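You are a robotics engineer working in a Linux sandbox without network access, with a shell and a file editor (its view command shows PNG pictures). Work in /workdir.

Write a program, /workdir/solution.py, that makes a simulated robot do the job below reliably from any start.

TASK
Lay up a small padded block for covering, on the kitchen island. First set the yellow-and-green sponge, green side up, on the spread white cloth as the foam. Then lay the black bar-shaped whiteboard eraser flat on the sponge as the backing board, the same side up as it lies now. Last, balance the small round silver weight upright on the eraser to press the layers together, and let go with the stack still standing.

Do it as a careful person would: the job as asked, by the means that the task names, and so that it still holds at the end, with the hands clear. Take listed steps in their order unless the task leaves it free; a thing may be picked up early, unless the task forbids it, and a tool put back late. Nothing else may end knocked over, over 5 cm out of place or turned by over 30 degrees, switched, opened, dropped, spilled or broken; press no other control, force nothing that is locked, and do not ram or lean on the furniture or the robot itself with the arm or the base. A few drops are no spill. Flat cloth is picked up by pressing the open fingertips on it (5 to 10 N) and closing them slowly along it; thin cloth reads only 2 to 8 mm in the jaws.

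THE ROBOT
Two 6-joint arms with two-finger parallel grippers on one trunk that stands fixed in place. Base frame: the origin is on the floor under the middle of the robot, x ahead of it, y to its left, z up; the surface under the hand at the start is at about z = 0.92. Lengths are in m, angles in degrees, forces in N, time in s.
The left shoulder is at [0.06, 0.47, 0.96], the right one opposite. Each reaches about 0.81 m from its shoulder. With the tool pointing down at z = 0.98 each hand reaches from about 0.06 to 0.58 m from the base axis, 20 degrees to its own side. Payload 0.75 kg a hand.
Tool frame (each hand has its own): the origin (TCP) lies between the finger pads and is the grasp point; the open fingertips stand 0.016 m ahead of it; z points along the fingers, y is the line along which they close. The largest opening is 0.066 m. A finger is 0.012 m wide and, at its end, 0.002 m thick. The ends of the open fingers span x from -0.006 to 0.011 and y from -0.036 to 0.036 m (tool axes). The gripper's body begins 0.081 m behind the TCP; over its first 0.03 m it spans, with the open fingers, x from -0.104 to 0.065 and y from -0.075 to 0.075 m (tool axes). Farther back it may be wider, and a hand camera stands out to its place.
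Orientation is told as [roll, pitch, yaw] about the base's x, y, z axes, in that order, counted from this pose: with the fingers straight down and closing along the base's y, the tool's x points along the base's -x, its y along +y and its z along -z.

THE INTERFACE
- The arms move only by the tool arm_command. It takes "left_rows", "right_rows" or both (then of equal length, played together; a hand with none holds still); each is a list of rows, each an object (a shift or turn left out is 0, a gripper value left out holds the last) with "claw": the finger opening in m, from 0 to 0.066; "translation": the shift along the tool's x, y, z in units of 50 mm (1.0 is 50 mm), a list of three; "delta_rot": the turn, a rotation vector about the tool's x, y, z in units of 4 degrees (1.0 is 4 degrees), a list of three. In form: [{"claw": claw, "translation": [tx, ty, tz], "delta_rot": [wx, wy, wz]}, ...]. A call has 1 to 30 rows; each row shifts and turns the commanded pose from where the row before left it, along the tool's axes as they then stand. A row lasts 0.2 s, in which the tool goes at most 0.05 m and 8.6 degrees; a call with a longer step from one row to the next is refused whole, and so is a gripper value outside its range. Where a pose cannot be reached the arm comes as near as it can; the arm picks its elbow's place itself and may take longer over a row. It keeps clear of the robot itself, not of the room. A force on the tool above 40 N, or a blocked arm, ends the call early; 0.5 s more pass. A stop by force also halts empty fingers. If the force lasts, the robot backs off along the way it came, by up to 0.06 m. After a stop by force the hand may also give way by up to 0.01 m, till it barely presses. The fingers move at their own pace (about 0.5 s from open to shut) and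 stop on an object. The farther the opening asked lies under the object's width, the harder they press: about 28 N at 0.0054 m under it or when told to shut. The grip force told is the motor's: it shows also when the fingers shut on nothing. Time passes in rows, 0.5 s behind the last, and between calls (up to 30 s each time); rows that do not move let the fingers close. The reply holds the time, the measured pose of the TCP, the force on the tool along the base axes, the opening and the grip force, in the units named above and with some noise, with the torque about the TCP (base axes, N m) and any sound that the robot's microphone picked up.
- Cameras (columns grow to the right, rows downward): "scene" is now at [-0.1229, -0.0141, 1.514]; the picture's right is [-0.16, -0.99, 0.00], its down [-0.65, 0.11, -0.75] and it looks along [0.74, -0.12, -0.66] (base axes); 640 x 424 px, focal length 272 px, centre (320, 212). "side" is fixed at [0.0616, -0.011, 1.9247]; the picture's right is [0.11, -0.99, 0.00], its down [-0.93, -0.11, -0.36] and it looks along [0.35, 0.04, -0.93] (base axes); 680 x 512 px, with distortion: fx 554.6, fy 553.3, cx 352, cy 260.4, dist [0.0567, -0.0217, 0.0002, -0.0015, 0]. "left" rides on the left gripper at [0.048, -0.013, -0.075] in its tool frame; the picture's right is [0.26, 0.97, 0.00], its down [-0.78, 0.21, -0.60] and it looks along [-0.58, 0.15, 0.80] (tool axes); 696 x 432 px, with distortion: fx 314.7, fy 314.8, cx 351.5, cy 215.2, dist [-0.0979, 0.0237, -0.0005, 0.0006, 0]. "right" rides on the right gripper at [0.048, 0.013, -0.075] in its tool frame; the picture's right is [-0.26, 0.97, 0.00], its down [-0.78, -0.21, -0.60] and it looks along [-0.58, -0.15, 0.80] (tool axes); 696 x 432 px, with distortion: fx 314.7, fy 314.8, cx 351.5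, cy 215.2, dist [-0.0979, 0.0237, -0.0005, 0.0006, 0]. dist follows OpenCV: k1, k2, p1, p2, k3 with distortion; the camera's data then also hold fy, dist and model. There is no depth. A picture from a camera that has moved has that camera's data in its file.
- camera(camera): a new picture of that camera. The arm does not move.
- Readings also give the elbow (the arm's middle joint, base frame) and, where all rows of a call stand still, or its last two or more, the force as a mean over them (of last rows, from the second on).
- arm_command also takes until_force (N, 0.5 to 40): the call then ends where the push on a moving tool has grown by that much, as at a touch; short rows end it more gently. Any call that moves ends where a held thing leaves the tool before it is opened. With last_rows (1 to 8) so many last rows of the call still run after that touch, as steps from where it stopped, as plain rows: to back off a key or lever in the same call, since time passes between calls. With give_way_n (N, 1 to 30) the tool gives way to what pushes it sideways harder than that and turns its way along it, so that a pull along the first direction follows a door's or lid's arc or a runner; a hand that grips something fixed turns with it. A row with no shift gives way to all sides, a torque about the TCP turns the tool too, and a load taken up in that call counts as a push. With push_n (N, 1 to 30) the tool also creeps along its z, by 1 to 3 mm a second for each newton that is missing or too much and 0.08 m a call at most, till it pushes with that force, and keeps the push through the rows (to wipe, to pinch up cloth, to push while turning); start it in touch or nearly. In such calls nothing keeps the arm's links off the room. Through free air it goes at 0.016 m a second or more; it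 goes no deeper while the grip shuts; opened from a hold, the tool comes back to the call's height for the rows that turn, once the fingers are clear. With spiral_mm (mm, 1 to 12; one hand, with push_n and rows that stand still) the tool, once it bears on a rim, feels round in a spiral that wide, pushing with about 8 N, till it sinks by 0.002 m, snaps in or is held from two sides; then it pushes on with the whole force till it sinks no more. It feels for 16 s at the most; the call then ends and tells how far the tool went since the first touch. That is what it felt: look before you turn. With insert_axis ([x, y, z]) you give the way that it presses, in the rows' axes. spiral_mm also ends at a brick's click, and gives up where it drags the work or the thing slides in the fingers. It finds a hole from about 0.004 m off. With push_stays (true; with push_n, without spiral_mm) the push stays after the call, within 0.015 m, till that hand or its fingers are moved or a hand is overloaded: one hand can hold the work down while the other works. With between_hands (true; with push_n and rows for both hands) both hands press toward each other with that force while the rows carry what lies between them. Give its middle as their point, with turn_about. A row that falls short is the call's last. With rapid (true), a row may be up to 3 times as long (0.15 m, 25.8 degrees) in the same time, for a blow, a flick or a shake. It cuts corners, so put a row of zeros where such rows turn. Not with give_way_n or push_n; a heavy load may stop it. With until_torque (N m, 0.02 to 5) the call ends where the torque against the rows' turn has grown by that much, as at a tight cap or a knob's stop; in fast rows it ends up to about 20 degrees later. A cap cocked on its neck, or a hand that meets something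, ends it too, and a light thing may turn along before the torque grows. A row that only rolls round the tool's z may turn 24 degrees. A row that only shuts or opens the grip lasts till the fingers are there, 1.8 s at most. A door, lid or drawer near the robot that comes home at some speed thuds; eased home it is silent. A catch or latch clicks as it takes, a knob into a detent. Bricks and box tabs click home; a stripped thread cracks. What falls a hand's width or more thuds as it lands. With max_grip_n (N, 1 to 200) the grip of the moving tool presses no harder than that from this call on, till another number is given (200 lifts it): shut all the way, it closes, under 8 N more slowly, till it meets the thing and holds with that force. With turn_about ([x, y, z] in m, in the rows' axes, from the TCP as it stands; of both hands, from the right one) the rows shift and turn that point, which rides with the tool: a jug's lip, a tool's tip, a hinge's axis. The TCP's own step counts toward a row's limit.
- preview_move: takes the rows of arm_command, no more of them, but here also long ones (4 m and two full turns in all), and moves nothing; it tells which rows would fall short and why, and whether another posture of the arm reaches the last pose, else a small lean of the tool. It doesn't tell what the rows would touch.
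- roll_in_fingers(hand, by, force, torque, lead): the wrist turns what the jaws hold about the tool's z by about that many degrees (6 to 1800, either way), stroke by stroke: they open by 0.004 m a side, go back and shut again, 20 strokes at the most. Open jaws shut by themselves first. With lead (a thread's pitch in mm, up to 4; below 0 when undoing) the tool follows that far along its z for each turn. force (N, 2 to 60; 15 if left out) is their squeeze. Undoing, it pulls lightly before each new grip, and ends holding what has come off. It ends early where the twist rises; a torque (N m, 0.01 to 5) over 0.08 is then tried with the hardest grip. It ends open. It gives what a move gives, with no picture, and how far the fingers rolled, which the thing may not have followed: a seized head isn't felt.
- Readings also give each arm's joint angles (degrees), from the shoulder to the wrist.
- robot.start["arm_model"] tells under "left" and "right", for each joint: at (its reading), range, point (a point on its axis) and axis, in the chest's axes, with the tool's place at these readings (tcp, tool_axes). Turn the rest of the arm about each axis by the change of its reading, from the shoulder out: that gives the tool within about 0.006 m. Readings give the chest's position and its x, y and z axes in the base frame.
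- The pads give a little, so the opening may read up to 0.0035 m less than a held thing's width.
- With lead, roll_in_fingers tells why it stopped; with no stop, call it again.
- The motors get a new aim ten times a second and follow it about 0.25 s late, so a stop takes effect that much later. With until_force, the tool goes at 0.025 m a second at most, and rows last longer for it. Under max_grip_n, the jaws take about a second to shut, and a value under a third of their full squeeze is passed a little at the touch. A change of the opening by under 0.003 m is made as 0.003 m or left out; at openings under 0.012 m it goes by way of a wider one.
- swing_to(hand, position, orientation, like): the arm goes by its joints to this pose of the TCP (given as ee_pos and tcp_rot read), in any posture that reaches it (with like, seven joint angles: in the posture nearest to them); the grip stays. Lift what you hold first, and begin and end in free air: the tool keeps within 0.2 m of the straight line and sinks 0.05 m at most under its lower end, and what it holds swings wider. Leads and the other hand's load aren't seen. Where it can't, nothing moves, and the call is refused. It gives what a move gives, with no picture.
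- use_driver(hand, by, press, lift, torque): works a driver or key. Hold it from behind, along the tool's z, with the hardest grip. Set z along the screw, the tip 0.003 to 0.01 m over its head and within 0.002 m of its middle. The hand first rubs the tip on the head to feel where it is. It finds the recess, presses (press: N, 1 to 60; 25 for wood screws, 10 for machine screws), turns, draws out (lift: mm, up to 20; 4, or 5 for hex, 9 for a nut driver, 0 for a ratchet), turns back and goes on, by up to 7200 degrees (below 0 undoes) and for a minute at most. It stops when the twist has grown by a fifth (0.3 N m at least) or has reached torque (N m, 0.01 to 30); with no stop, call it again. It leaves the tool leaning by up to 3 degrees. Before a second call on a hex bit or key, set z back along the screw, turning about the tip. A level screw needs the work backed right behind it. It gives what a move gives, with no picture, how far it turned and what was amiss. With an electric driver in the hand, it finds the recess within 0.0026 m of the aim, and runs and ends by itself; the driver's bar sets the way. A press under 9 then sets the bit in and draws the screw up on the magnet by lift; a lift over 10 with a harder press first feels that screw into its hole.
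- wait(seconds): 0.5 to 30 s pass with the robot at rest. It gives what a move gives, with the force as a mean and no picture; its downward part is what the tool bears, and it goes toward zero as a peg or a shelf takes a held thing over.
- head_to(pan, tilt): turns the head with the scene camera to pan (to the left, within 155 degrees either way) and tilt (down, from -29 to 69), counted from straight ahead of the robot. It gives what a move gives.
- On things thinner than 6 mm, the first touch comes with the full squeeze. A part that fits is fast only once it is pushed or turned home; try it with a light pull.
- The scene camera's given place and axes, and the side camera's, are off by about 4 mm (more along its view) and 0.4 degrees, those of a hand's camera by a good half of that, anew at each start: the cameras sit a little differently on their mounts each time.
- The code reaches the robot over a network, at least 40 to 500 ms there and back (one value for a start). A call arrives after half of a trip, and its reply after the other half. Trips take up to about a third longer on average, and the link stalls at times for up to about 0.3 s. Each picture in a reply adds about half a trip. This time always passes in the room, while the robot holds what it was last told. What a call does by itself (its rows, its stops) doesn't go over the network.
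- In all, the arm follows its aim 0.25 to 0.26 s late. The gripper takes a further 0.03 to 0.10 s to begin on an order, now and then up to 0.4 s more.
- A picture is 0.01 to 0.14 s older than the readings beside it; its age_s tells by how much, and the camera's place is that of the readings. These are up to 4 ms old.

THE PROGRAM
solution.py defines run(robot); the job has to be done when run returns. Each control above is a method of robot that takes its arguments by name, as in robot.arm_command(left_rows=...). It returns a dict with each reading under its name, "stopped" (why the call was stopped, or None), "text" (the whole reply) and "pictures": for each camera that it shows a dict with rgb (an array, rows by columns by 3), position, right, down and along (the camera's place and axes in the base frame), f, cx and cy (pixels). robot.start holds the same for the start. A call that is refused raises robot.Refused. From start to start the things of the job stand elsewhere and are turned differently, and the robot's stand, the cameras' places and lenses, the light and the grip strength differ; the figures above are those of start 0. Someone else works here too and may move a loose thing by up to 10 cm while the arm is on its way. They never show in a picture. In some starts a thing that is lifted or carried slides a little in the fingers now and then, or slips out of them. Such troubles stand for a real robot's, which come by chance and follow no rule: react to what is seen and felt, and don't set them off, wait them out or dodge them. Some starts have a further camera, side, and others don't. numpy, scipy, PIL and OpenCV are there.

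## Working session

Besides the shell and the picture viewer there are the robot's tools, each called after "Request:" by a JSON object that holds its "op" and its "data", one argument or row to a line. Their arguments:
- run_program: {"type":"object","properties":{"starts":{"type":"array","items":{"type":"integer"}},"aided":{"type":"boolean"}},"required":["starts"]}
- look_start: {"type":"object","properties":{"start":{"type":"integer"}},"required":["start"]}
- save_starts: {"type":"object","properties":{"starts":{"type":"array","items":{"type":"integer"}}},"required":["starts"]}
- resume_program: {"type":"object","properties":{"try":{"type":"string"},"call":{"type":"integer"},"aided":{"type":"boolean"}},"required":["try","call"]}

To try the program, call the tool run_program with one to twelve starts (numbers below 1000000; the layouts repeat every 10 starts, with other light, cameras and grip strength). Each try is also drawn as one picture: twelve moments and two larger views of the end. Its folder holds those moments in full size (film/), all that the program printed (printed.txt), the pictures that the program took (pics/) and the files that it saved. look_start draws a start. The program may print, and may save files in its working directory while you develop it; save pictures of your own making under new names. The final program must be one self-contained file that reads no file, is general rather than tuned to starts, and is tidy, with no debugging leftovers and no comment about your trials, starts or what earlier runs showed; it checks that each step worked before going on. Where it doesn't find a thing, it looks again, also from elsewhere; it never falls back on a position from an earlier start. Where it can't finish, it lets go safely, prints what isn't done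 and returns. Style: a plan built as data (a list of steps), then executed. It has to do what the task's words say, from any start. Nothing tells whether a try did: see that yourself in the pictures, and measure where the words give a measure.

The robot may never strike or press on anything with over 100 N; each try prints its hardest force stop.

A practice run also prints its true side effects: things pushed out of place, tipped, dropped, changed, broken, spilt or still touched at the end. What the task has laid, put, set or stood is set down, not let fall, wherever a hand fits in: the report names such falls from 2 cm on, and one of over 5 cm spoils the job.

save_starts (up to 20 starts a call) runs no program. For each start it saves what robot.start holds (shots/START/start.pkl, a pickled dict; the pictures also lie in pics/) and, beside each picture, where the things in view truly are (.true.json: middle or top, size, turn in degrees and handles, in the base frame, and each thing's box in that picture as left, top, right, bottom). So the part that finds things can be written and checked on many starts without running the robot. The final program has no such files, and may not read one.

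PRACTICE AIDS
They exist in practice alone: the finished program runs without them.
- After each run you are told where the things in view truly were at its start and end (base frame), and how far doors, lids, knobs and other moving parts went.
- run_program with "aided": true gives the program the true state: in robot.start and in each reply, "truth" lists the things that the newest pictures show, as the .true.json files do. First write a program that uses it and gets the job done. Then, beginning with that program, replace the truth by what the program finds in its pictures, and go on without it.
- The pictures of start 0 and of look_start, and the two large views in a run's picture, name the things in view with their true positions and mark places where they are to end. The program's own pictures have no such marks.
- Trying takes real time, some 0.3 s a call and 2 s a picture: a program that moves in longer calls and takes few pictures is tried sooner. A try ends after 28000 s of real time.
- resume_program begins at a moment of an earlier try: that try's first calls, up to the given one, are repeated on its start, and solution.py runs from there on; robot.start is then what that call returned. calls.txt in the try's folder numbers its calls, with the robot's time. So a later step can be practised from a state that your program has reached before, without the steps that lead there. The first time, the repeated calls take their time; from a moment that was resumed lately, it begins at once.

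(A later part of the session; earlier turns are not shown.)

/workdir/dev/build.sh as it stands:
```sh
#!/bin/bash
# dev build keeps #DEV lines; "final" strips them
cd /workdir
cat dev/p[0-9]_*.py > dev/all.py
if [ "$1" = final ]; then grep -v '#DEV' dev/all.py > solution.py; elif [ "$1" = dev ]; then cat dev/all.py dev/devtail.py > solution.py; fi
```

```bash
cd /workdir && dev/build.sh dev && cat dev/p3_arm.py dev/p4_plan.py
```

```text
# ------------------------------------------------------------------ the arms

SHOULDER = {"left": np.array([0.06, 0.47, 0.96]), "right": np.array([0.06, -0.47, 0.96])}
UPPER_ARM, FOREARM, HAND = 0.3059, 0.300, 0.200
LONGEST_REACH = 0.602  # shoulder to wrist, short of a straight elbow
POINTING_DOWN = np.diag([-1.0, 1.0, -1.0])
WIDE_OPEN, EMPTY = 0.066, 0.012  # the jaws' widest opening, and one under which they hold nothing

# One finger in the tool's frame, y counted outward from its pad.
FINGERTIP = lattice([-0.005, 0.008], [0, 0.003], [0.016])
BLADE = np.vstack([FINGERTIP, lattice([0.026], [0.024], [-0.046]), lattice([-0.03], [0.008, 0.026], [-0.055])])
KNUCKLE = np.vstack([lattice([0.026], [0.005, 0.024], [-0.046]), lattice([0.02], [0.007, 0.026], [-0.06])])
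FINGER_EDGES = np.array([[[0.0156, 0.0178, -0.0195], [0.0077, 0.0028, 0.0178]],
                         [[0.0066, 0.0001, 0.0163], [-0.0033, 0.0001, 0.0152]],
                         [[-0.0008, -0.0001, 0.0174], [-0.0211, 0.0055, -0.0392]]])
PALM = np.vstack([lattice(np.linspace(-0.104, 0.065, 6), np.linspace(-0.075, 0.075, 5), [-0.081]),
                  lattice([-0.104, 0.065], np.linspace(-0.075, 0.075, 5), [-0.115]),
                  lattice([-0.05, 0.05], [-0.05, 0, 0.05], [-0.16, -0.2])])


def both_fingers(points, gap):
    return [(points + [0, gap / 2, 0]) * [1, side, 1] for side in (-1, 1)]


def finger_outline(gap):
    """Points on the fingers' silhouette, and its direction there."""
    parts = np.concatenate([np.linspace(0.08, 0.92, count) for count in (14, 5, 14)])[:, None]
    edges = np.repeat(FINGER_EDGES, (14, 5, 14), axis=0)
    along = edges[:, 1] - edges[:, 0]
    return np.vstack(both_fingers(edges[:, 0] + parts * along, gap)), np.vstack([along * [1, -1, 1], -along])


def joints_for(side, tool):
    """Waist, upper arm's lean, elbow's bend and the three wrist angles; no bend means out of reach."""
    wrist = tool.pos - HAND * tool.rot[..., 2] - SHOULDER[side]
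    cos_bend = np.clip(((wrist ** 2).sum(-1) - UPPER_ARM ** 2 - FOREARM ** 2) / (2 * UPPER_ARM * FOREARM), -1, 1)
    waist, bend = bearing(wrist), np.arccos(cos_bend)
    lean = (np.arctan2(distance(wrist, 0), wrist[..., 2])
            - np.arctan2(FOREARM * np.sin(bend), UPPER_ARM + FOREARM * cos_bend))
    m = (rot_z(waist) @ rot_y(lean + bend)).swapaxes(-1, -2) @ tool.rot
    return np.stack([waist, lean, bend, np.arctan2(m[..., 1, 2], m[..., 0, 2]),
                     np.arccos(np.clip(m[..., 2, 2], -1, 1)), np.arctan2(m[..., 2, 1], -m[..., 2, 0])], -1)


def tool_at(side, joints):
    upper = rot_z(joints[0]) @ rot_y(joints[1])
    fore = upper @ rot_y(joints[2])
    rot = fore @ rot_z(joints[3]) @ rot_y(joints[4]) @ rot_z(joints[5])
    return Pose(SHOULDER[side] + UPPER_ARM * upper[:, 2] + FOREARM * fore[:, 2] + HAND * rot[:, 2], rot)


def joint_lag(joints, slack):
    """How far each joint rests off its command: slack is 0 after a forward move, 1 after a backward one."""
    tool = np.sin(joints[1] + joints[2] + joints[4])
    lever = UPPER_ARM * np.sin(joints[1]) + FOREARM * np.sin(joints[1] + joints[2]) + HAND * tool
    low = np.array([-0.12, 2.0 * lever - 0.56, 0.0, -0.16, 0.1 * tool - 0.2, -0.16])
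    high = np.array([0.14, 2.75 * lever + 1.08, 0.75 - 0.5 * tool, 0.14, 0.2 * tool + 0.2, 0.16])
    return np.radians(low + slack * (high - low))


def stance_of(side, tool):
    """The wrist's distance and bearing from the shoulder, the tool's height and its three turns."""
    wrist = tool.pos - HAND * tool.rot[:, 2] - SHOULDER[side]
    turns = Rotation.from_matrix(rot_z(-bearing(wrist)) @ tool.rot @ POINTING_DOWN).as_euler("ZXY")
    return np.array([distance(wrist, 0), bearing(wrist), tool.pos[2], *turns])


def tools_in(side, stances):
    """The tool's poses for rows of stances, drawn in where they lie out of reach."""
    out, waist, height = stances[:, :3].T
    rot = rot_z(waist) @ Rotation.from_euler("ZXY", stances[:, 3:]).as_matrix() @ POINTING_DOWN
    up = height - HAND * rot[:, 2, 2] - SHOULDER[side][2]
    out = np.minimum(out, np.sqrt(LONGEST_REACH ** 2 - up ** 2))
    return Pose(SHOULDER[side] + np.stack([out * np.cos(waist), out * np.sin(waist), up], 1) + HAND * rot[..., 2], rot)


class Arm:
    """One arm.  Its methods take and give true poses; `error` leads from the readings to them."""

    def __init__(self, robot, side):
        self.robot, self.side = robot, side
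        self.slack = np.full(6, 0.5)
        self.error = Pose(np.zeros(3), np.eye(3))  # in axes that turn with the arm's bearing
        self.held, self.grip = None, None  # the thing in the jaws, and its pose in the tool's frame
        self.among_things = False  # low enough to have to rise before going anywhere
        self.stone_colour = None
        self.read(robot.start)
        self.given_mount = self.reading.inverse() @ View(robot.start["pictures"][side]).camera
        self.mount_errors = []
        outward = np.sign(SHOULDER[side][1])
        self.rest = Pose(np.array([0.27, 0.62 * outward, 1.13]), rot_z(0.6 * outward) @ POINTING_DOWN)

    def read(self, reply):
        turn = Rotation.from_euler("xyz", reply[self.side + "_tcp_rot"], degrees=True).as_matrix()
        self.reading = Pose(np.array(reply[self.side + "_ee_pos"]), turn @ POINTING_DOWN)
        self.gap = reply[self.side + "_finger_gap"]
        self.reply = reply #DEV
        self.carry_along()

    def hold(self, thing, grip):
        self.held, self.grip = thing, grip
        self.carry_along()

    def carry_along(self):
        if self.held:
            self.held.pose = self.pose @ self.grip

    @property
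    def parked(self):
        return np.linalg.norm(self.pose.pos - self.rest.pos) < 0.05

    def error_at(self, pos):
        axes = rot_z(bearing(pos - SHOULDER[self.side]))
        return Pose(axes @ self.error.pos, axes @ self.error.rot @ axes.swapaxes(-1, -2))

    @property
    def pose(self):
        error = self.error_at(self.reading.pos)
        return Pose(self.reading.pos + error.pos, error.rot @ self.reading.rot)

    def reading_for(self, pose):
        error = self.error_at(pose.pos - self.error_at(pose.pos).pos)
        return Pose(pose.pos - error.pos, error.rot.swapaxes(-1, -2) @ pose.rot)

    def learn(self, pose):
        """Take note that the tool truly stands at this pose."""
        axes = rot_z(bearing(self.reading.pos - SHOULDER[self.side]))
        self.error = Pose(axes.T @ (pose.pos - self.reading.pos), axes.T @ pose.rot @ self.reading.rot.T @ axes)
        self.carry_along()

    @property
    def mount(self):
        """The hand camera's pose in the tool's frame, corrected by where it sees the fingers."""
        return self.given_mount.shifted(-np.median(self.mount_errors or [np.zeros(3)], axis=0))

    def bodies(self):
        """Convex bodies that cover the fingers, the palm and the forearm."""
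        waist, lean = joints_for(self.side, self.reading)[:2]
        elbow = SHOULDER[self.side] + UPPER_ARM * (rot_z(waist) @ rot_y(lean))[:, 2]
        joint = lattice(*[[-0.045, 0.045]] * 3)
        hand = both_fingers(np.vstack([BLADE, KNUCKLE]), self.gap) + [np.vstack([PALM, *both_fingers(KNUCKLE, self.gap)])]
        return [self.pose.apply(part) for part in hand] + [np.vstack([self.pose.apply(-HAND * UP) + joint, elbow + joint])]

    def picture(self):
        """A view from the hand, less the fingers."""
        view = View(self.robot.camera(camera=self.side)["pictures"][self.side])
        self.reading = view.camera @ self.given_mount.inverse()
        self.carry_along()
        if self.held is None and self.gap > WIDE_OPEN - 0.002:
            seen, support = fit_edges(view, -view.light, lambda _: finger_outline(self.gap), self.reading,
                                      np.array([0.003] * 3 + [0] * 3), (0.006, 0.003, 0.0015, 0.001), 0.15, 0.0004)
            if support > 0.7:
                self.mount_errors.append((self.reading.inverse() @ seen).pos)
            self.fsup=support #DEV
        view.camera = self.pose @ self.mount
        fingers = both_fingers(BLADE, self.gap) + both_fingers(KNUCKLE, self.gap)
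        return view.without([self.pose.apply(part) for part in fingers], 0.001)

    def command(self, rows, **options):
        for first in range(0, len(rows), 30):
            reply = self.robot.arm_command(**{self.side + "_rows": rows[first:first + 30]}, **options)
            self.read(reply)
            if self.held and (self.gap < EMPTY or "left the tool" in (reply["stopped"] or "")):
                lost, self.held = self.held, None
                lost.pose = None
                raise Trouble(f"the {lost.name} has slipped out of the fingers")
            if reply["stopped"]:
                raise Trouble(f"the {self.side} arm was stopped: {reply['stopped']}")

    def follow(self, stances, step):
        """Lead the tool through these stances, commanding ahead of the joints' sag and friction."""
        joints = joints_for(self.side, self.reading)
        aim, rows = tool_at(self.side, joints - joint_lag(joints, self.slack)), []
        for ahead in joints_for(self.side, tools_in(self.side, stances)):
            self.slack = np.clip(self.slack - (ahead - joints) / np.radians(0.08), 0, 1)
            joints, move = ahead, aim.inverse() @ tool_at(self.side, ahead - joint_lag(ahead, self.slack))
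            turn = vector_of(move.rot)
            parts = int(max(np.linalg.norm(move.pos) / min(1.5 * step, 0.048), np.linalg.norm(turn) / np.radians(8))) + 1
            for part in range(parts):
                rows.append({"translation": (turn_of(-turn * part / parts) @ move.pos / parts / 0.05).tolist(),
                             "delta_rot": (np.degrees(turn) / parts / 4).tolist()})
            aim = aim @ move
        self.command(rows + [{}])

    def way_to(self, goal, step):
        """Stances from here to the goal, in terms of the readings."""
        start, end = stance_of(self.side, self.reading), stance_of(self.side, self.reading_for(goal))
        length = max(np.linalg.norm(goal.pos - self.pose.pos), np.abs(end - start)[[1, 3, 4, 5]].max() / 3.5)
        return np.linspace(start, end, int(length / step) + 2)

    def move(self, goal, step=0.008):
        """Go the short way to a pose nearby."""
        self.follow(self.way_to(goal, step)[1:], step)

    def travel(self, goal, headroom, step=0.025):
        """Go to a pose, rising wherever headroom(tool poses) falls below zero."""
        stances = self.way_to(goal, step)
        tools = tools_in(self.side, stances)
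        error = self.error_at(tools.pos)
        lift = np.maximum(-headroom(Pose(tools.pos + error.pos, error.rot @ tools.rot)), 0)
        apart = np.abs(np.subtract.outer(*[np.arange(len(lift))] * 2))
        lifted = stances + np.outer((lift - 0.6 * step * np.maximum(apart - 1, 0)).max(1), np.eye(6)[2])
        self.follow(np.vstack([lifted, stances[-1:]]), step)

    def open(self, gap=WIDE_OPEN):
        self.held = None
        self.command([{"claw": gap}, {}, {}])

    def shut(self, squeeze):
        self.command([{"claw": 0.0}, {}, {}], max_grip_n=squeeze)


# ------------------------------------------------------------------ choosing arm, grip and way

HAND_POINTS = np.vstack([PALM, *both_fingers(BLADE, WIDE_OPEN), *both_fingers(KNUCKLE, WIDE_OPEN)])
HAND_MARGINS = np.where(np.arange(len(HAND_POINTS)) < len(PALM), 0.006, -0.002)
TIP = np.array([0.0015, 0.0, 0.016])  # midway between the fingertips
TIP_PATHS = lattice([-0.005, 0.008], [-0.034, -0.024, 0.024, 0.034], [0.016])  # as the jaws shut
SPOTS = lattice(np.arange(0.3, 0.7, 0.03), np.arange(-0.39, 0.4, 0.03), [TOP])


@dataclass
class Leg:
    """One move of a thing by one arm; grip is the tool's pose in the thing's frame."""
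    cost: float
    arm: Arm
    grip: Pose
    source: Pose
    target: Pose
    final: bool


def grips_for(thing, rolls=(0,)):
    """Grips on the thing, and what each costs.  A tilt above zero hangs the camera under the fingers."""
    tilt, roll, hold = lattice(np.radians(np.arange(-40, 66, 5)), np.radians(rolls), range(len(thing.holds.pos))).T
    rot = rot_x(roll) @ rot_y(-tilt) @ POINTING_DOWN
    grips = Pose(-rot @ (TIP - thing.inset * UP), rot)
    lowest = grips.apply(np.vstack(both_fingers(FINGERTIP, WIDE_OPEN)))[..., 2].min(1)
    grips = thing.holds[hold.astype(int)] @ grips.shifted(np.outer(thing.tip_height - lowest, UP))
    return grips, (tilt / 0.7) ** 2 + (tilt / 0.9) ** 4 + (roll / 0.25) ** 2


def drawn_back(tool, height):
    """The tool raised by this much, and drawn back along its tilt."""
    lean = tool.rot[:, 2] * [1, 1, 0] / tool.rot[2, 2]
    return tool.shifted(height * (UP + lean / max(1.0, np.linalg.norm(lean) / 0.6)))


def headroom(tools, relief, points=HAND_POINTS, margins=HAND_MARGINS):
    """How far each pose of the tool keeps these points over what stands on the counter."""
    places = tools.apply(points)
    return (places[..., 2] - Counter.lookup(relief, places) - margins).min(-1)


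def effort(arm, tools, relief):
    """How awkward each pose of the tool is to work at (infinite if it won't do), and the wrist's turn."""
    joints = np.degrees(joints_for(arm.side, arm.reading_for(tools.shifted(0.025 * UP))))
    bend, twist, pitch, turn = np.moveaxis(joints[..., 2:], -1, 0)
    cost = 3 * ramp(bend, 50, 15) ** 2 + ramp(np.abs(turn), 60, 170) ** 2 * 0.4 + ramp(pitch, 105, 120)
    able = (bend > 12) & (pitch > 15) & (pitch < 120) & (np.abs(twist) < 80) & (np.abs(turn) < 167)
    able[able] = headroom(tools[able], relief) > 0
    return np.where(able, cost, np.inf), np.radians(turn)


def leg_costs(arm, grips, sources, targets, relief):
    """The cost of a move from each source to each target with each grip."""
    poses, costs = grips
    take, turn_from = effort(arm, sources[:, None] @ poses, relief)
    put, turn_to = effort(arm, targets[:, None] @ poses, relief)
    return take[:, None] + put + costs + 0.12 * (turn_from[:, None] - turn_to) ** 2


def best_leg(arm, grips, sources, targets, relief, extra, final):
    costs = leg_costs(arm, grips, sources, targets, relief) + extra
    source, target, grip = np.unravel_index(costs.argmin(), costs.shape)
    return Leg(costs.min(), arm, grips[0][grip], sources[source], targets[target], final)


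def choose_leg(arms, thing, goals, goal_costs, relief, room, snags):
    """The thing's next move: straight to a goal, or to a free spot from which that is easier; None if none.

    With no goals it is only set aside.  A thing in the jaws keeps its arm and grip.  After
    repeated setbacks the grip is varied.
    """
    holder = next((arm for arm in arms if arm.held is thing), None)
    here = thing.pose @ standing(0, 0, 0, [0] if holder else thing.ways)

    def best(targets, costs, final):
        grips = (holder.grip.inverse()[None], 0) if holder else grips_for(thing, (0,) if final else thing.rolls)
        whims = np.random.default_rng(thing.setbacks).random((len(here.pos), 1, len(grips[0].pos)))
        costs = costs[:, None] + whims * np.clip(2 * thing.setbacks - 2, 0, 6)
        if not holder:
            costs = costs + 4 * Counter.lookup(snags, (here[:, None] @ grips[0]).apply(TIP_PATHS)).mean(-1)[:, None]
        return [best_leg(arm, grips, here, targets, relief, costs, final) for arm in ([holder] if holder else arms)]

    legs = best(goals, goal_costs, True) if goals else []
    if all(leg.cost > (4.0 if holder else 1.5) for leg in legs):
        spots = SPOTS[(distance(SPOTS, thing.pose.pos) < 0.33) & (Counter.lookup(room, SPOTS) > 0.03)]
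        yaws = np.radians(np.arange(0, 360, 20))
        stops = standing(*np.repeat(spots, len(yaws), 0).T, np.tile(yaws, len(spots)))
        if goals:
            onward = [(leg_costs(arm, grips_for(thing), stops, goals, relief).min(2) + goal_costs).min(1) for arm in arms]
            alike = np.min(onward, 0).reshape(len(spots), -1, len(yaws) // 2 if len(thing.turns) > 1 else 1)
            onward = np.broadcast_to(alike.min(1, keepdims=True), alike.shape).ravel()
        space = Counter.lookup(room, stops.apply(thing.footprint)).min(1)
        costs = (onward if goals else 0) + 1.0 + 2 * distance(stops.pos, thing.pose.pos) + ramp(space, 0.05, 0.015)
        useful = np.isfinite(costs) & (space > 0.015)
        if useful.any():
            legs += best(stops[useful], costs[useful], False)
    return min((leg for leg in legs if np.isfinite(leg.cost)), key=lambda leg: leg.cost, default=None)
```

```bash
cd /workdir && cat dev/p5_scene.py dev/p6_job.py; cat dev/devtail.py dev/drop_hook.py dev/sum.sh
```

```text
# ------------------------------------------------------------------ what is where

class Scene:
    """What is known of the counter and the things, and the looks that keep it up to date."""
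    HEAD_LOOKS = ((0, 42), (14, 36), (-14, 48))  # pan and tilt

    def __init__(self, robot, arms, things):
        self.robot, self.arms, self.things = robot, arms, things
        self.counter = None
        self.head_look = None

    def held(self, thing):
        return any(arm.held is thing for arm in self.arms)

    def others(self, thing):
        return [other for other in self.things if other is not thing and other.pose]

    def floor_under(self, thing, points):
        """The height at which the thing would rest with its middle at each of these points."""
        heights = np.full(points.shape[:-1], TOP)
        for layer in self.things[:self.things.index(thing)]:
            if layer.pose and not self.held(layer):
                heights = np.maximum(heights, layer.top * layer.bears(points))
        return heights

    def may_rest(self, thing, pose):
        """Whether its middle would be borne at this pose, and no part of it be inside another layer."""
        floors = self.floor_under(thing, np.vstack([pose.pos, pose.apply(0.7 * thing.footprint)]))
        return floors[0] > pose.pos[2] - 0.009 and floors.max() < pose.pos[2] + 0.009

    def rests_on(self, thing, support, margin=0.0):
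        return bool(thing.pose and support.pose and not self.held(thing)
                    and abs(thing.pose.pos[2] - support.top) < 0.006 and support.beyond(thing.pose.pos) < -margin)

    def relocate(self, thing, pose):
        """Take note of the thing's new pose; what rests on it is presumed to have gone along."""
        for other in self.others(thing):
            if self.rests_on(other, thing):
                self.relocate(other, pose @ thing.pose.inverse() @ other.pose)
        thing.pose = pose

    def relief(self, thing=None):
        """The height of what stands on the counter, this thing and the flat cloth left aside."""
        heights = np.where(self.counter.off_board < 0.012, TOP + BOARD_HEIGHT, TOP)
        for other in self.others(thing):
            if not other.flat:
                heights = np.where(other.beyond(CELLS) < 0.012, np.maximum(heights, other.top), heights)
        return heights

    def snags(self, thing):
        """Where fingertips that reach down for the thing would land on a cloth beside it."""
        covers = [other.cover for other in self.others(thing) if other.flat and not other.bears(thing.pose.pos)]
        return ndimage.binary_dilation(np.any(covers + [np.zeros(CELLS.shape[:2])], 0), disc(0.005))

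    def room(self, thing):
        """How far each place is from the other things, the board and the counter's rim."""
        return np.min([self.counter.inland - 0.02, self.counter.off_board]
                      + [other.beyond(CELLS) for other in self.others(thing)], 0)

    def head_view(self, look=0):
        """A picture from the head, less the arms.  The first one maps the counter."""
        if self.head_look != look:
            self.robot.head_to(pan=self.HEAD_LOOKS[look][0], tilt=self.HEAD_LOOKS[look][1])
            self.head_look = look
        view = View(self.robot.camera(camera="scene")["pictures"]["scene"])
        if self.counter is None:
            self.counter = Counter(view)
            DEV.head(self, view) #DEV
            return view
        view.balance(self.counter.colour)
        view = view.without([body for arm in self.arms if not arm.parked for body in arm.bodies()], 0.004)
        if look == 0 and all(arm.parked for arm in self.arms):
            self.counter.add(view)
        DEV.head(self, view) #DEV
        return view

    def hand_view(self, arm):
        """A picture from the hand.  Where it shows enough stone, it also tells where the hand is.

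        A load that has slid in the fingers is followed as well.
        """
        view = arm.picture()
        stone = view.without([thing.hull() for thing in self.others(None)], 0.003)
        arm.stone_colour = self.counter.colour_in(stone) or arm.stone_colour
        if arm.stone_colour is None:
            raise Trouble(f"the {arm.side} camera does not see the counter")
        view.balance(arm.stone_colour)
        if self.counter.register(stone):
            view.camera = stone.camera
            arm.learn(view.camera @ arm.mount.inverse())
            view.quality = stone.quality #DEV
        DEV.view(self, arm, view) #DEV
        if arm.held and arm.held.shows_in_jaws:
            seen = arm.held.fit(view, arm.held.pose, IN_THE_JAWS, 0.008)
            DEV.held(arm, arm.held, view, seen) #DEV
            arm.hold(arm.held, arm.pose.inverse() @ (seen or arm.held.pose))
        return view

    def unhidden(self, view, thing, floor):
        """The view less the other things that stand higher than this floor."""
        for other in self.others(thing):
            if other.top > floor + 0.003:
                view = other.cut_from(view)
        for layer in self.things[self.things.index(thing) + 1:]:
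            if layer.plain:
                view = view.hiding(layer.likeness(view) > 0.6)
        return view

    def confirm(self, thing, view):
        """The thing's exact pose, if the view shows it about where it was."""
        floor = self.floor_under(thing, thing.pose.pos)
        pose = standing(*thing.pose.pos[:2], floor, thing.pose.yaw)
        pose = thing.fit_resting(self.unhidden(view, thing, floor), pose)
        DEV.found('confirm', thing, view, pose) #DEV
        return pose

    def search(self, thing, view, allowed):
        """The thing's pose at one of the allowed places, on whatever it would rest on there."""
        floors, guesses = self.floor_under(thing, PLACES), []
        for floor in np.unique(floors[allowed]):
            rest, there = self.unhidden(view, thing, floor), ndimage.maximum_filter(floors == floor, 5)
            guesses += [(*guess, rest) for guess in thing.guesses(rest, self.counter, floor, allowed & there)]
        for score, guess, rest in sorted(guesses, key=lambda guess: -guess[0])[:5]:
            pose = thing.fit_resting(rest, guess)
            thing.scores = round(float(score), 2) #DEV
            DEV.found('search', thing, view, pose) #DEV
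            if pose and self.may_rest(thing, pose):
                alike = pose @ standing(0, 0, 0, thing.ways)
                return alike[np.cos(alike.yaw - (thing.pose or pose).yaw).argmax()]
        return None

    def track(self, arm, thing, within):
        """Look at the thing from the hand; it has to be about where it was.  True if it was measured."""
        view, was = self.hand_view(arm), thing.pose
        seen = self.confirm(thing, view) or self.search(thing, view, distance(PLACES, was.pos) < 0.12)
        if seen is None:
            if not thing.lingers(view):
                thing.rule_out()
                raise Trouble(f"the {thing.name} is not where it was")
            return False
        self.relocate(thing, seen)
        if np.linalg.norm(seen.pos - was.pos) > within or np.cos(seen.yaw - was.yaw) < np.cos(0.3):
            raise Trouble(f"the {thing.name} has been moved")
        return True

    def look_round(self):
        """Update all things from the head, turning it while one is missing; returns those not seen."""
        missing = [thing for thing in self.things if not self.held(thing)]
        for look in range(len(self.HEAD_LOOKS)):
            view = self.head_view(look)
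            for thing in list(missing):
                allowed = np.all([distance(PLACES, place) > 0.02 for place in thing.ruled_out + [np.zeros(3)]], 0)
                seen = (thing.pose and self.confirm(thing, view)) or self.search(thing, view, allowed)
                if seen:
                    missing.remove(thing)
                    if not thing.pose or np.linalg.norm(seen.pos - thing.pose.pos) > 0.012:
                        self.relocate(thing, seen)
                    if thing.flat:
                        thing.map_cover(view)
            if not missing:
                break
        return missing


# ------------------------------------------------------------------ the job

@dataclass(frozen=True)
class Step:
    words: str
    thing: str
    support: str


PLAN = [
    Step("set the sponge, green side up, on the cloth", thing="sponge", support="cloth"),
    Step("lay the eraser flat on the sponge", thing="eraser", support="sponge"),
    Step("balance the weight upright on the eraser", thing="weight", support="eraser"),
]
MOST_MOVES = 20


class Job:
    LOOKOUTS = ((0.32, 0.28), (0.3, 0.08), (0.5, 0.1), (0.52, 0.3))  # ahead, and to the arm's own side

    def __init__(self, robot):
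        self.arms = [Arm(robot, side) for side in SHOULDER]
        self.things = {thing.name: thing for thing in (Cloth(), Sponge(), Eraser(), Weight())}
        self.scene = Scene(robot, self.arms, list(self.things.values()))
        self.origin = None  # the tool's pose just after it lifted its load

    def is_done(self, step):
        thing = self.things[step.thing]
        return self.scene.rests_on(thing, self.things[step.support], thing.margin)

    # ---- getting about

    def travel(self, arm, goal):
        """Cross the counter well above all that stands on it; a load stays as low as is safe."""
        if self.scene.counter is None:
            return arm.move(goal, 0.03)
        relief = self.scene.relief(arm.held)
        if arm.held:
            points = np.vstack([HAND_POINTS, arm.grip.apply(arm.held.footprint - arm.held.sag * UP)])
            arm.travel(goal, lambda tools: headroom(tools, np.maximum(relief, TOP + 0.008), points, 0.02), 0.02)
        else:
            arm.travel(goal, lambda tools: headroom(tools, np.maximum(relief, TOP + 0.03), HAND_POINTS, 0.03), 0.03)

    def withdraw(self, arm):
        """Get the hand out of the way: back to where it took its load, or open and parked."""
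        if arm.held is None and arm.gap < WIDE_OPEN - 0.004:
            arm.open(WIDE_OPEN if arm.gap > EMPTY else 2 * EMPTY)  # shut jaws may have caught the cloth
        if arm.among_things:
            arm.among_things = False
            arm.move(arm.pose.shifted((0.025 + arm.held.sag) * UP) if arm.held else drawn_back(arm.pose, 0.06))
        if arm.held:
            self.travel(arm, self.origin.shifted(arm.held.sag * UP))
        elif not arm.parked:
            self.travel(arm, arm.rest)
        if arm.held is None and arm.gap < WIDE_OPEN - 0.004:
            arm.open()

    def survey(self):
        """With the hands out of the way, find all things: from the head, or else from the hands."""
        for arm in self.arms:
            self.withdraw(arm)
        missing = self.scene.look_round()
        for arm in self.arms:
            if missing and not any(other.held for other in self.arms):
                missing = self.scout(arm, missing)
        for thing in missing:
            thing.pose, thing.ruled_out = None, []

    def scout(self, arm, missing):
        """Look over the arm's side of the counter from the hand; returns the things still not seen."""
        for ahead, aside in self.LOOKOUTS:
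            place = np.array([ahead, aside * np.sign(SHOULDER[arm.side][1]), TOP + 0.16])
            self.travel(arm, Pose(place, rot_z(bearing(place - SHOULDER[arm.side])) @ POINTING_DOWN))
            view = self.scene.hand_view(arm)
            found = {thing: self.scene.search(thing, view, distance(PLACES, place) < 0.25) for thing in missing}
            for thing, pose in found.items():
                thing.pose = pose or thing.pose
            missing = [thing for thing in missing if found[thing] is None]
            if not missing:
                break
        self.withdraw(arm)
        return missing

    # ---- taking and putting

    def steer(self, arm, thing, offset, slack, step):
        """Bring the tool to this pose in the thing's frame, looking after each move.  True if a look measured it."""
        measured = False
        for allowed in (1, 1, 1.5, 2):
            arm.move(thing.pose @ offset, step)
            measured |= self.scene.track(arm, thing, 0.015)
            now = thing.pose.inverse() @ arm.pose
            miss = np.append(now.pos - offset.pos, np.linalg.norm(vector_of(now.rot @ offset.rot.T)))
            DEV.miss(arm, miss) #DEV
            if (np.abs(miss) < allowed * np.array([*slack, 0.04])).all():
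                return measured
        raise Trouble(f"the {arm.side} hand does not settle at the {thing.name}")

    def take(self, thing, leg):
        """Close in on the thing, grip it and lift it."""
        arm, thing.pose = leg.arm, leg.source
        self.travel(arm, thing.pose @ drawn_back(leg.grip, 0.065))
        measured = self.scene.track(arm, thing, 0.025)
        arm.among_things = True
        above = drawn_back(leg.grip, thing.size[2] - thing.tip_height + 0.008)
        if not (self.steer(arm, thing, above, (0.005, 0.005, 0.008), 0.008) or measured):
            thing.rule_out()
            raise Trouble(f"the {thing.name} does not show clearly from the hand")
        self.steer(arm, thing, leg.grip, (0.003, 0.003, 0.0025), 0.005)
        if thing.sink:
            arm.move(arm.pose.shifted(-thing.sink * UP))
        offset = (thing.pose.inverse() @ arm.pose).pos - leg.grip.pos
        arm.shut(thing.squeeze)
        DEV.say('gap', arm.gap, arm.reply[arm.side + '_gripper_force'], 'offset', offset * 1000, 'after', ((thing.pose.inverse() @ arm.pose).pos - leg.grip.pos) * 1000) #DEV
        if not thing.gaps[0] < arm.gap < thing.gaps[1]:
            raise Trouble(f"the fingers did not close on the {thing.name}")
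        across = leg.grip.rot[:, 1]
        arm.hold(thing, leg.grip.shifted(offset - across * (across @ offset)).inverse())
        self.origin = drawn_back(arm.pose, 0.03)
        arm.move(self.origin)
        arm.among_things = False
        self.scene.hand_view(arm)

    def follow_support(self, support, view):
        """Measure the layer that the load is to go on; from the head, if the hand does not see it."""
        seen = self.scene.confirm(support, view)
        if seen is None:
            seen = self.scene.confirm(support, self.scene.head_view())
            if seen is None or distance(seen.pos, support.pose.pos) > 0.012:
                raise Trouble(f"the {support.name} is not where it was")
        else:
            support.pose = seen

    def put(self, thing, leg, support):
        """Carry the thing to its target, which moves with the support, set it down and let go."""
        arm = leg.arm
        seat = support and support.pose.inverse() @ leg.target

        def look():
            """The target as it is now, and how far the thing is off it."""
            view = self.scene.hand_view(arm)
            if support:
                self.follow_support(support, view)
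            place = support.pose @ seat if support else leg.target
            DEV.miss(arm, np.append((place.inverse() @ thing.pose).pos, 0)) #DEV
            return place, distance(thing.pose.pos, place.pos)

        self.travel(arm, leg.target.shifted((0.028 + thing.sag) * UP) @ arm.grip.inverse())
        arm.among_things = True
        target, miss = look()
        for height, slack in ((0.013, 1), (0.011, 1), (0.009, 1.5)) if support else ():
            arm.move(target.shifted(height * UP) @ arm.grip.inverse())
            target, miss = look()
            if miss < slack * thing.slack:
                break
        for _ in range(2):
            arm.move(target.shifted(-0.003 * UP) @ arm.grip.inverse(), 0.003)
            if thing.pose.pos[2] < target.pos[2] + 0.003:
                break
        for _ in range(3):
            was, (target, miss) = target, look()
            if support and miss > 3 * thing.slack:
                raise Trouble(f"the {thing.name} has come down off the middle of the {support.name}")
            if distance(target.pos, was.pos) < 0.002:
                break
        thing.pose = standing(*thing.pose.pos[:2], target.pos[2], thing.pose.yaw)
        thing.ruled_out, thing.setbacks = [], 0
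        arm.open()
        self.scene.confirm(thing, self.scene.hand_view(arm)) #DEV
        arm.move(drawn_back(arm.pose, 0.05))
        arm.among_things = False
        thing.pose = self.scene.confirm(thing, self.scene.hand_view(arm)) or thing.pose

    # ---- one move toward a step

    @staticmethod
    def goals(thing, support):
        """Where on the support the thing may go, and what each place costs."""
        if support.flat:
            shoulder = min(SHOULDER.values(), key=lambda shoulder: distance(shoulder, support.pose.pos))
            yaw, turns = bearing(support.pose.pos - shoulder), np.radians([-30, -15, 0, 15, 30])
        else:
            yaw, turns = support.pose.yaw, np.radians([0] if len(thing.turns) > 1 else [-30, -15, 0, 15, 30])
        yaws = yaw + np.append(turns, turns + np.pi)
        return standing(*support.pose.pos[:2], support.top, yaws), np.tile(turns ** 2, 2)

    def in_the_way(self, thing, support):
        """The uppermost later layer that lies on the thing or where it is to go."""
        later = self.scene.things[self.scene.things.index(thing) + 1:]
        on_it = [other for other in later if other.pose and thing.beyond(other.pose.pos) < 0]
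        at_goal = [other for other in later if other.pose and other.beyond(support.pose.pos) < 0.055]
        return max(on_it + at_goal, key=lambda other: other.top, default=None)

    def move(self, thing, support=None):
        """Move the thing once: onto the support, nearer to it, or without one just aside."""
        goals, costs = self.goals(thing, support) if support else (None, None)
        scene = self.scene
        leg = choose_leg(self.arms, thing, goals, costs, scene.relief(thing), scene.room(thing), scene.snags(thing))
        thing.setbacks += 1  # unless the move gets to its end
        if leg is None:
            if not self.scene.held(thing):
                thing.rule_out()
            raise Trouble(f"neither arm can bring the {thing.name} to its place")
        DEV.leg(thing, leg) #DEV
        if leg.arm.held is None:
            self.take(thing, leg)
        self.put(thing, leg, support if leg.final and not support.flat else None)

    def advance(self, step):
        """Make the next move that the step needs."""
        thing, support = self.things[step.thing], self.things[step.support]
        load = next((arm.held for arm in self.arms if arm.held), None)
        if not thing.pose or not support.pose:
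            if load:
                return self.move(load)
            raise Trouble(f"the {(support if thing.pose else thing).name} is nowhere to be seen")
        obstacle = self.in_the_way(thing, support)
        mover = load or obstacle or thing
        self.move(mover, support if mover is thing and obstacle is None else None)

    def let_go(self):
        """Set down what a hand still holds, and park both."""
        for arm in self.arms:
            if arm.held:
                self.withdraw(arm)
                self.move(arm.held)
            self.withdraw(arm)


def run(robot):
    job, left = Job(robot), PLAN
    setbacks = (Trouble, robot.Refused, ValueError, RuntimeError)
    for moves in range(MOST_MOVES + 1):
        try:
            job.survey()
            left = list(itertools.dropwhile(job.is_done, PLAN))
            if not left:
                print("Done: the stack stands, and the hands are clear.")
                return
            if moves < MOST_MOVES:
                job.advance(left[0])
        except setbacks as setback:
            print(f"Looking again: {setback}")
            if not isinstance(setback, Trouble): DEV.say(traceback.format_exc()) #DEV
    try:
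        job.let_go()
    except setbacks as setback:
        print(f"Could not clear the hands: {setback}")
    print("Not done: " + "; ".join(step.words for step in left))


import pickle, traceback
np.set_printoptions(precision=1,suppress=True,linewidth=200)
class Dev:
    n=0; log=[]; lines=[]; truth={}
    def say(s,*a):
        s.lines.append(' '.join(str(x) for x in a))
    def entry(s,sc,v,**k):
        s.n+=1
        s.log.append(dict(n=s.n,pic=s.lastpic,camera=(v.camera.pos,v.camera.rot),things={t.name:(t.pose.pos,t.pose.rot) for t in sc.things if t.pose},truth=dict(s.truth),clear=np.packbits(v.clear>0),marks=[],**k))
    def head(s,sc,v):
        s.entry(sc,v,side='head',colour=sc.counter.colour); s.say(f'#{s.n} head',sc.head_look)
    def view(s,sc,arm,v):
        s.entry(sc,v,tool=(arm.pose.pos,arm.pose.rot),gap=arm.gap,side=arm.side,held=arm.held and arm.held.name,colour=arm.stone_colour)
        s.say(f'#{s.n} {arm.side} reg',getattr(v,'quality',None),'err',arm.error.pos*1000,np.degrees(vector_of(arm.error.rot)),'bend',round(np.degrees(joints_for(arm.side,arm.reading)[2])),'gap',arm.gap)
    def mark(s,th,v,p,ok):
        if s.log and p is not None: s.log[-1]['marks'].append((v.project(p.apply(th.outline(v,p)[0])),ok))
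    def held(s,arm,th,v,seen):
        s.say('   held',th.name,getattr(th,'last',None),seen and f'{(th.pose.inverse()@seen).pos*1000} {np.degrees(vector_of(th.pose.rot.T@seen.rot))}')
        s.mark(th,v,seen or getattr(th,"lastpose",None),seen is not None)
    def found(s,how,th,v,p):
        t=s.truth.get({'cloth':'dish cloth','eraser':'whiteboard eraser','weight':'napkin weight'}.get(th.name,th.name))
        s.say('  ',how,th.name,getattr(th,'last',None),p and f'{p.pos*1000} {np.degrees(p.yaw):.0f}','dt',p and t and (p.pos-t['centre'])[:2]*1000, getattr(th,'scores','') if how=='search' else '')
        s.mark(th,v,p or getattr(th,'lastpose',None),p is not None)
    def miss(s,arm,m): s.say('   miss',m[:3]*1000,round(float(np.degrees(m[3])),1))
    def leg(s,th,leg):
        st=stance_of(leg.arm.side,leg.source@leg.grip); en=stance_of(leg.arm.side,leg.target@leg.grip)
        t=f'LEG {th.name} {'stack' if leg.final else 'shift'} {leg.arm.side} cost {leg.cost:.2f} yaw/roll/tilt {np.degrees(st[3:])} -> {np.degrees(en[3:])} to {leg.target.pos*1000}'
        s.say(t)
DEV=Dev()
class Spy:
    def __init__(s,r): s.r=r; s.start=r.start; s.Refused=r.Refused
    def __getattr__(s,k):
        f=getattr(s.r,k)
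        def g(**a):
            out=f(**a)
            if k=='camera':
                DEV.lastpic=out['pictures'][a['camera']]
                DEV.truth.update({t['name']:t for t in out.get('truth') or []})
            if out.get('stopped'): DEV.say('STOPPED',out['stopped'])
            return out
        return g
_run=run; _print=print
def print(*a): DEV.say('PRINT',*a); _print(*a)
def run(robot):
    try: _run(Spy(robot))
    except Exception: print(traceback.format_exc()[-700:])
    finally:
        open('dev.txt','w').write('\n'.join(l for l in DEV.lines if not l.startswith('PRINT LEG')))
        pickle.dump(DEV.log,open('log.pkl','wb'))

# put the weight on the cloth once, as if it had been dropped there
_move=Job.move
def _hooked(self, thing, support=None):
    if thing.name=='weight' and support and not getattr(self,'hooked',0):
        goals,costs=self.goals(thing,support)
        leg=choose_leg(self.arms,thing,goals,costs,self.scene.relief(thing),self.scene.room(thing),self.scene.snags(thing))
        if leg and leg.final:
            rng=np.random.default_rng(int(abs(thing.pose.pos[0])*1e7)%1000)
            cl,sp=self.things['cloth'],self.things['sponge']
            pts=cl.pose.apply(np.c_[rng.uniform(-0.08,0.08,(300,2)),np.zeros(300)]); pts=pts[sp.beyond(pts)>0.024]
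            to=thing.pose.pos-sp.pose.pos
            pts=pts[np.cos(bearing(pts-sp.pose.pos)-bearing(to))>-0.2]
            for p in pts[:20]:
                leg=choose_leg(self.arms,thing,standing(p[0],p[1],cl.top,np.radians(np.arange(0,360,30))),np.zeros(12),self.scene.relief(thing),self.scene.room(thing),self.scene.snags(thing))
                if leg and leg.final:
                    self.hooked=1; DEV.leg(thing,leg); DEV.say('HOOK beyond',sp.beyond(p)*1000)
                    self.take(thing,leg); self.put(thing,leg,None); thing.pose=None
                    return
    return _move(self,thing,support)
Job.move=_hooked
MOST_MOVES=9
#!/bin/bash
# one summary per run: legs, setbacks, grips
for r in /workdir/runs/$1*; do echo "== $(basename $r)"; grep -E 'LEG|PRINT|HOOK|^gap|Traceback' $r/dev.txt | sed -E 's/yaw\/roll\/tilt//; s/ +/ /g; s/offset.*after//' | cut -c1-${2:-100}; done
```

```bash
cd /workdir && dev/sum.sh 031_start3 130; sed -n 78,92p runs/031_start35/calls.txt | cut -c1-200
```

```text
== 031_start30
LEG sponge stack right cost 0.14 [ 17.7 0. -10. ] -> [ 33. 0. -10.] to [ 520.5 -130.1 924.9]
gap 0.0348 3.3  [-2.3 0.9 -2.5]
LEG eraser stack right cost 0.89 [-112.1 0. -25. ] -> [-20.3 0. -25. ] to [ 523.7 -133.6 954.8]
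gap 0.0293 26.9  [-0.7 0.2 -0.5]
LEG weight shift left cost 2.92 [ -8.3 0. -35. ] -> [ -8.7 0. -35. ] to [390. 30. 920.]
PRINT Looking again: the weight is not where it was
LEG weight shift left cost 4.67 [ 7.3 0. -45. ] -> [ -9.3 -0. -45. ] to [390. 30. 920.]
gap 0.0388 27.3  [2.1 0.5 0.9]
LEG weight stack right cost 0.45 [ 5. 0. -25.] -> [ -3.6 0. -25. ] to [ 456.1 -213.5 924.9]
HOOK beyond 49.47242774800465
gap 0.0386 27.4  [-1.1 -0.6 -1.4]
PRINT Looking again: the weight has slipped out of the fingers
LEG weight stack right cost 0.49 [-13.1 0. -25. ] -> [-20. 0. -25.] to [ 525.4 -133.9 981.5]
gap 0.0386 27.1  [ 1. -1.4 -0.8]
PRINT Looking again: the weight has slipped out of the fingers
LEG weight stack right cost 0.47 [-13.9 0. -25. ] -> [-20. 0. -25.] to [ 525.4 -133.9 981.5]
gap 0.0388 27.1  [ 2.9 -1.7 -1.1]
PRINT Done: the stack stands, and the hands are clear.
== 031_start33
LEG sponge stack right cost 0.38 [ 10.1 0. -20. ] -> [ 34.9 0. -20. ] to [533.2 -81.7 924.9]
gap 0.0357 3.2  [-1.2 -0.4 -2.3]
LEG eraser stack right cost 0.81 [ 18.3 0. -30. ] -> [-19.8 0. -30. ] to [541.7 -74.9 955.9]
gap 0.0289 26.5  [2.2 0.9 3.5]
LEG weight shift left cost 2.68 [ -7. 0. -20.] -> [ -7.2 0. -20. ] to [360. 60. 920.]
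PRINT Looking again: the weight is not where it was
LEG weight shift left cost 3.17 [ 1.4 0. -30. ] -> [ -7.7 0. -30. ] to [360. 60. 920.]
gap 0.0388 25.9  [-0.1 -0.4 0.9]
LEG weight stack right cost 1.00 [-145.8 0. 25. ] -> [-130.4 0. 25. ] to [473.5 -29.1 925. ]
HOOK beyond 35.66886202210802
gap 0.0388 26.3  [-1.6 -2.4 -2.3]
LEG eraser stack right cost 1.04 [ 0.5 0. -35. ] -> [ -5.5 0. -35. ] to [553.3 -85.7 956. ]
gap 0.0292 25.7  [ 1. 1.5 -1.2]
PRINT Looking again: the eraser has come down off the middle of the sponge
LEG eraser shift right cost 1.32 [-13.1 0.2 -35.1] -> [ -3.5 0.1 -36. ] to [ 600. -240. 920.]
LEG weight shift right cost 1.70 [ 48.3 0. -25. ] -> [ 51.6 0. -25. ] to [360. -30. 920.]
gap 0.0388 24.7  [ 0.8 -0.2 -1.1]
LEG eraser stack right cost 0.59 [ -3.1 0. -25. ] -> [ -2. 0. -25.] to [524.8 -69.1 955.9]
gap 0.0292 26.0  [ 0.8 -0.4 -1.2]
PRINT Not done: balance the weight upright on the eraser
== 031_start35
LEG sponge stack left cost 2.15 [ 31.4 0. -45. ] -> [ 60.6 0. -45. ] to [522.8 111.2 925. ]
gap 0.032 3.4  [ 1.7 -0.6 -0.3]
LEG eraser shift right cost 1.64 [20. 0. 0.] -> [43.2 0. 0. ] to [330. -60. 920.]
gap 0.0294 23.0  [-0.9 2.3 -4.6]
LEG eraser stack left cost 0.54 [-19.3 0. -25. ] -> [ 4.4 0. -25. ] to [525.6 111. 956.1]
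gap 0.0291 22.5  [ 1.7 -0.9 -2.6]
LEG weight stack left cost 0.44 [ 19.4 0. -25. ] -> [ 21.1 0. -25. ] to [457.1 27.2 925. ]
HOOK beyond 73.9721516681601
gap 0.0385 25.8  [ 1.5 0.3 -0.8]
PRINT Looking again: the weight has slipped out of the fingers
LEG weight stack left cost 0.55 [ 0.5 0. -25. ] -> [ 5.4 0. -25. ] to [524.9 109.9 981.6]
gap 0.0387 25.8  [ 2.4 0.9 -0.9]
PRINT Looking again: the weight has slipped out of the fingers
LEG weight stack left cost 0.52 [ 0.5 0. -25. ] -> [ 5.4 0. -25. ] to [524.9 109.9 981.6]
gap 0.0387 25.8  [ 2.9 -1. -0.8]
PRINT Looking again: the weight has slipped out of the fingers
LEG weight stack left cost 0.88 [ 38.1 0. -25. ] -> [ 5.4 0. -25. ] to [524.9 109.9 981.6]
gap 0.0387 25.8  [-0.2 -0.8 -0.4]
PRINT Done: the stack stands, and the hands are clear.
== 031_start37
LEG sponge stack right cost 0.33 [ 52.6 0. -15. ] -> [ 33.9 0. -15. ] to [522.7 -82.4 924.9]
gap 0.0344 3.6  [ 0. 1.6 -4.1]
LEG eraser stack right cost 0.71 [-29.1 0. -30. ] -> [-18.5 0. -30. ] to [520.9 -80.6 955.9]
gap 0.0292 22.0  [-0.5 -1.7 -0.7]
LEG weight shift left cost 2.23 [-5. 0. -5.] -> [-6.4 0. -5. ] to [360. 60. 920.]
gap 0.0385 26.3  [ 1. -1.7 -1.5]
LEG weight stack right cost 0.62 [-18.2 0. -25. ] -> [-54.3 0. -25. ] to [443.2 -57. 924.9]
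HOOK beyond 27.969653564653107
gap 0.0385 26.0  [ 1.6 -2. -0.1]
LEG weight stack right cost 3.08 [-57.9 0. -35. ] -> [-18.9 0. -35. ] to [527.3 -78.5 981.8]
gap 0.0385 24.7  [2.2 0.1 1.9]
PRINT Done: the stack stands, and the hands are clear.
78 162.5 s arm_command
79 162.8 s camera
80 168.1 s arm_command
81 168.4 s camera
82 170.8 s arm_command
83 171.1 s camera
84 174.1 s arm_command
85 174.6 s camera
86 176.1 s arm_command
87 178.3 s arm_command
88 181.1 s arm_command
89 182.7 s arm_command
90 185.6 s arm_command
91 190.0 s arm_command
92 191.6 s arm_command
```

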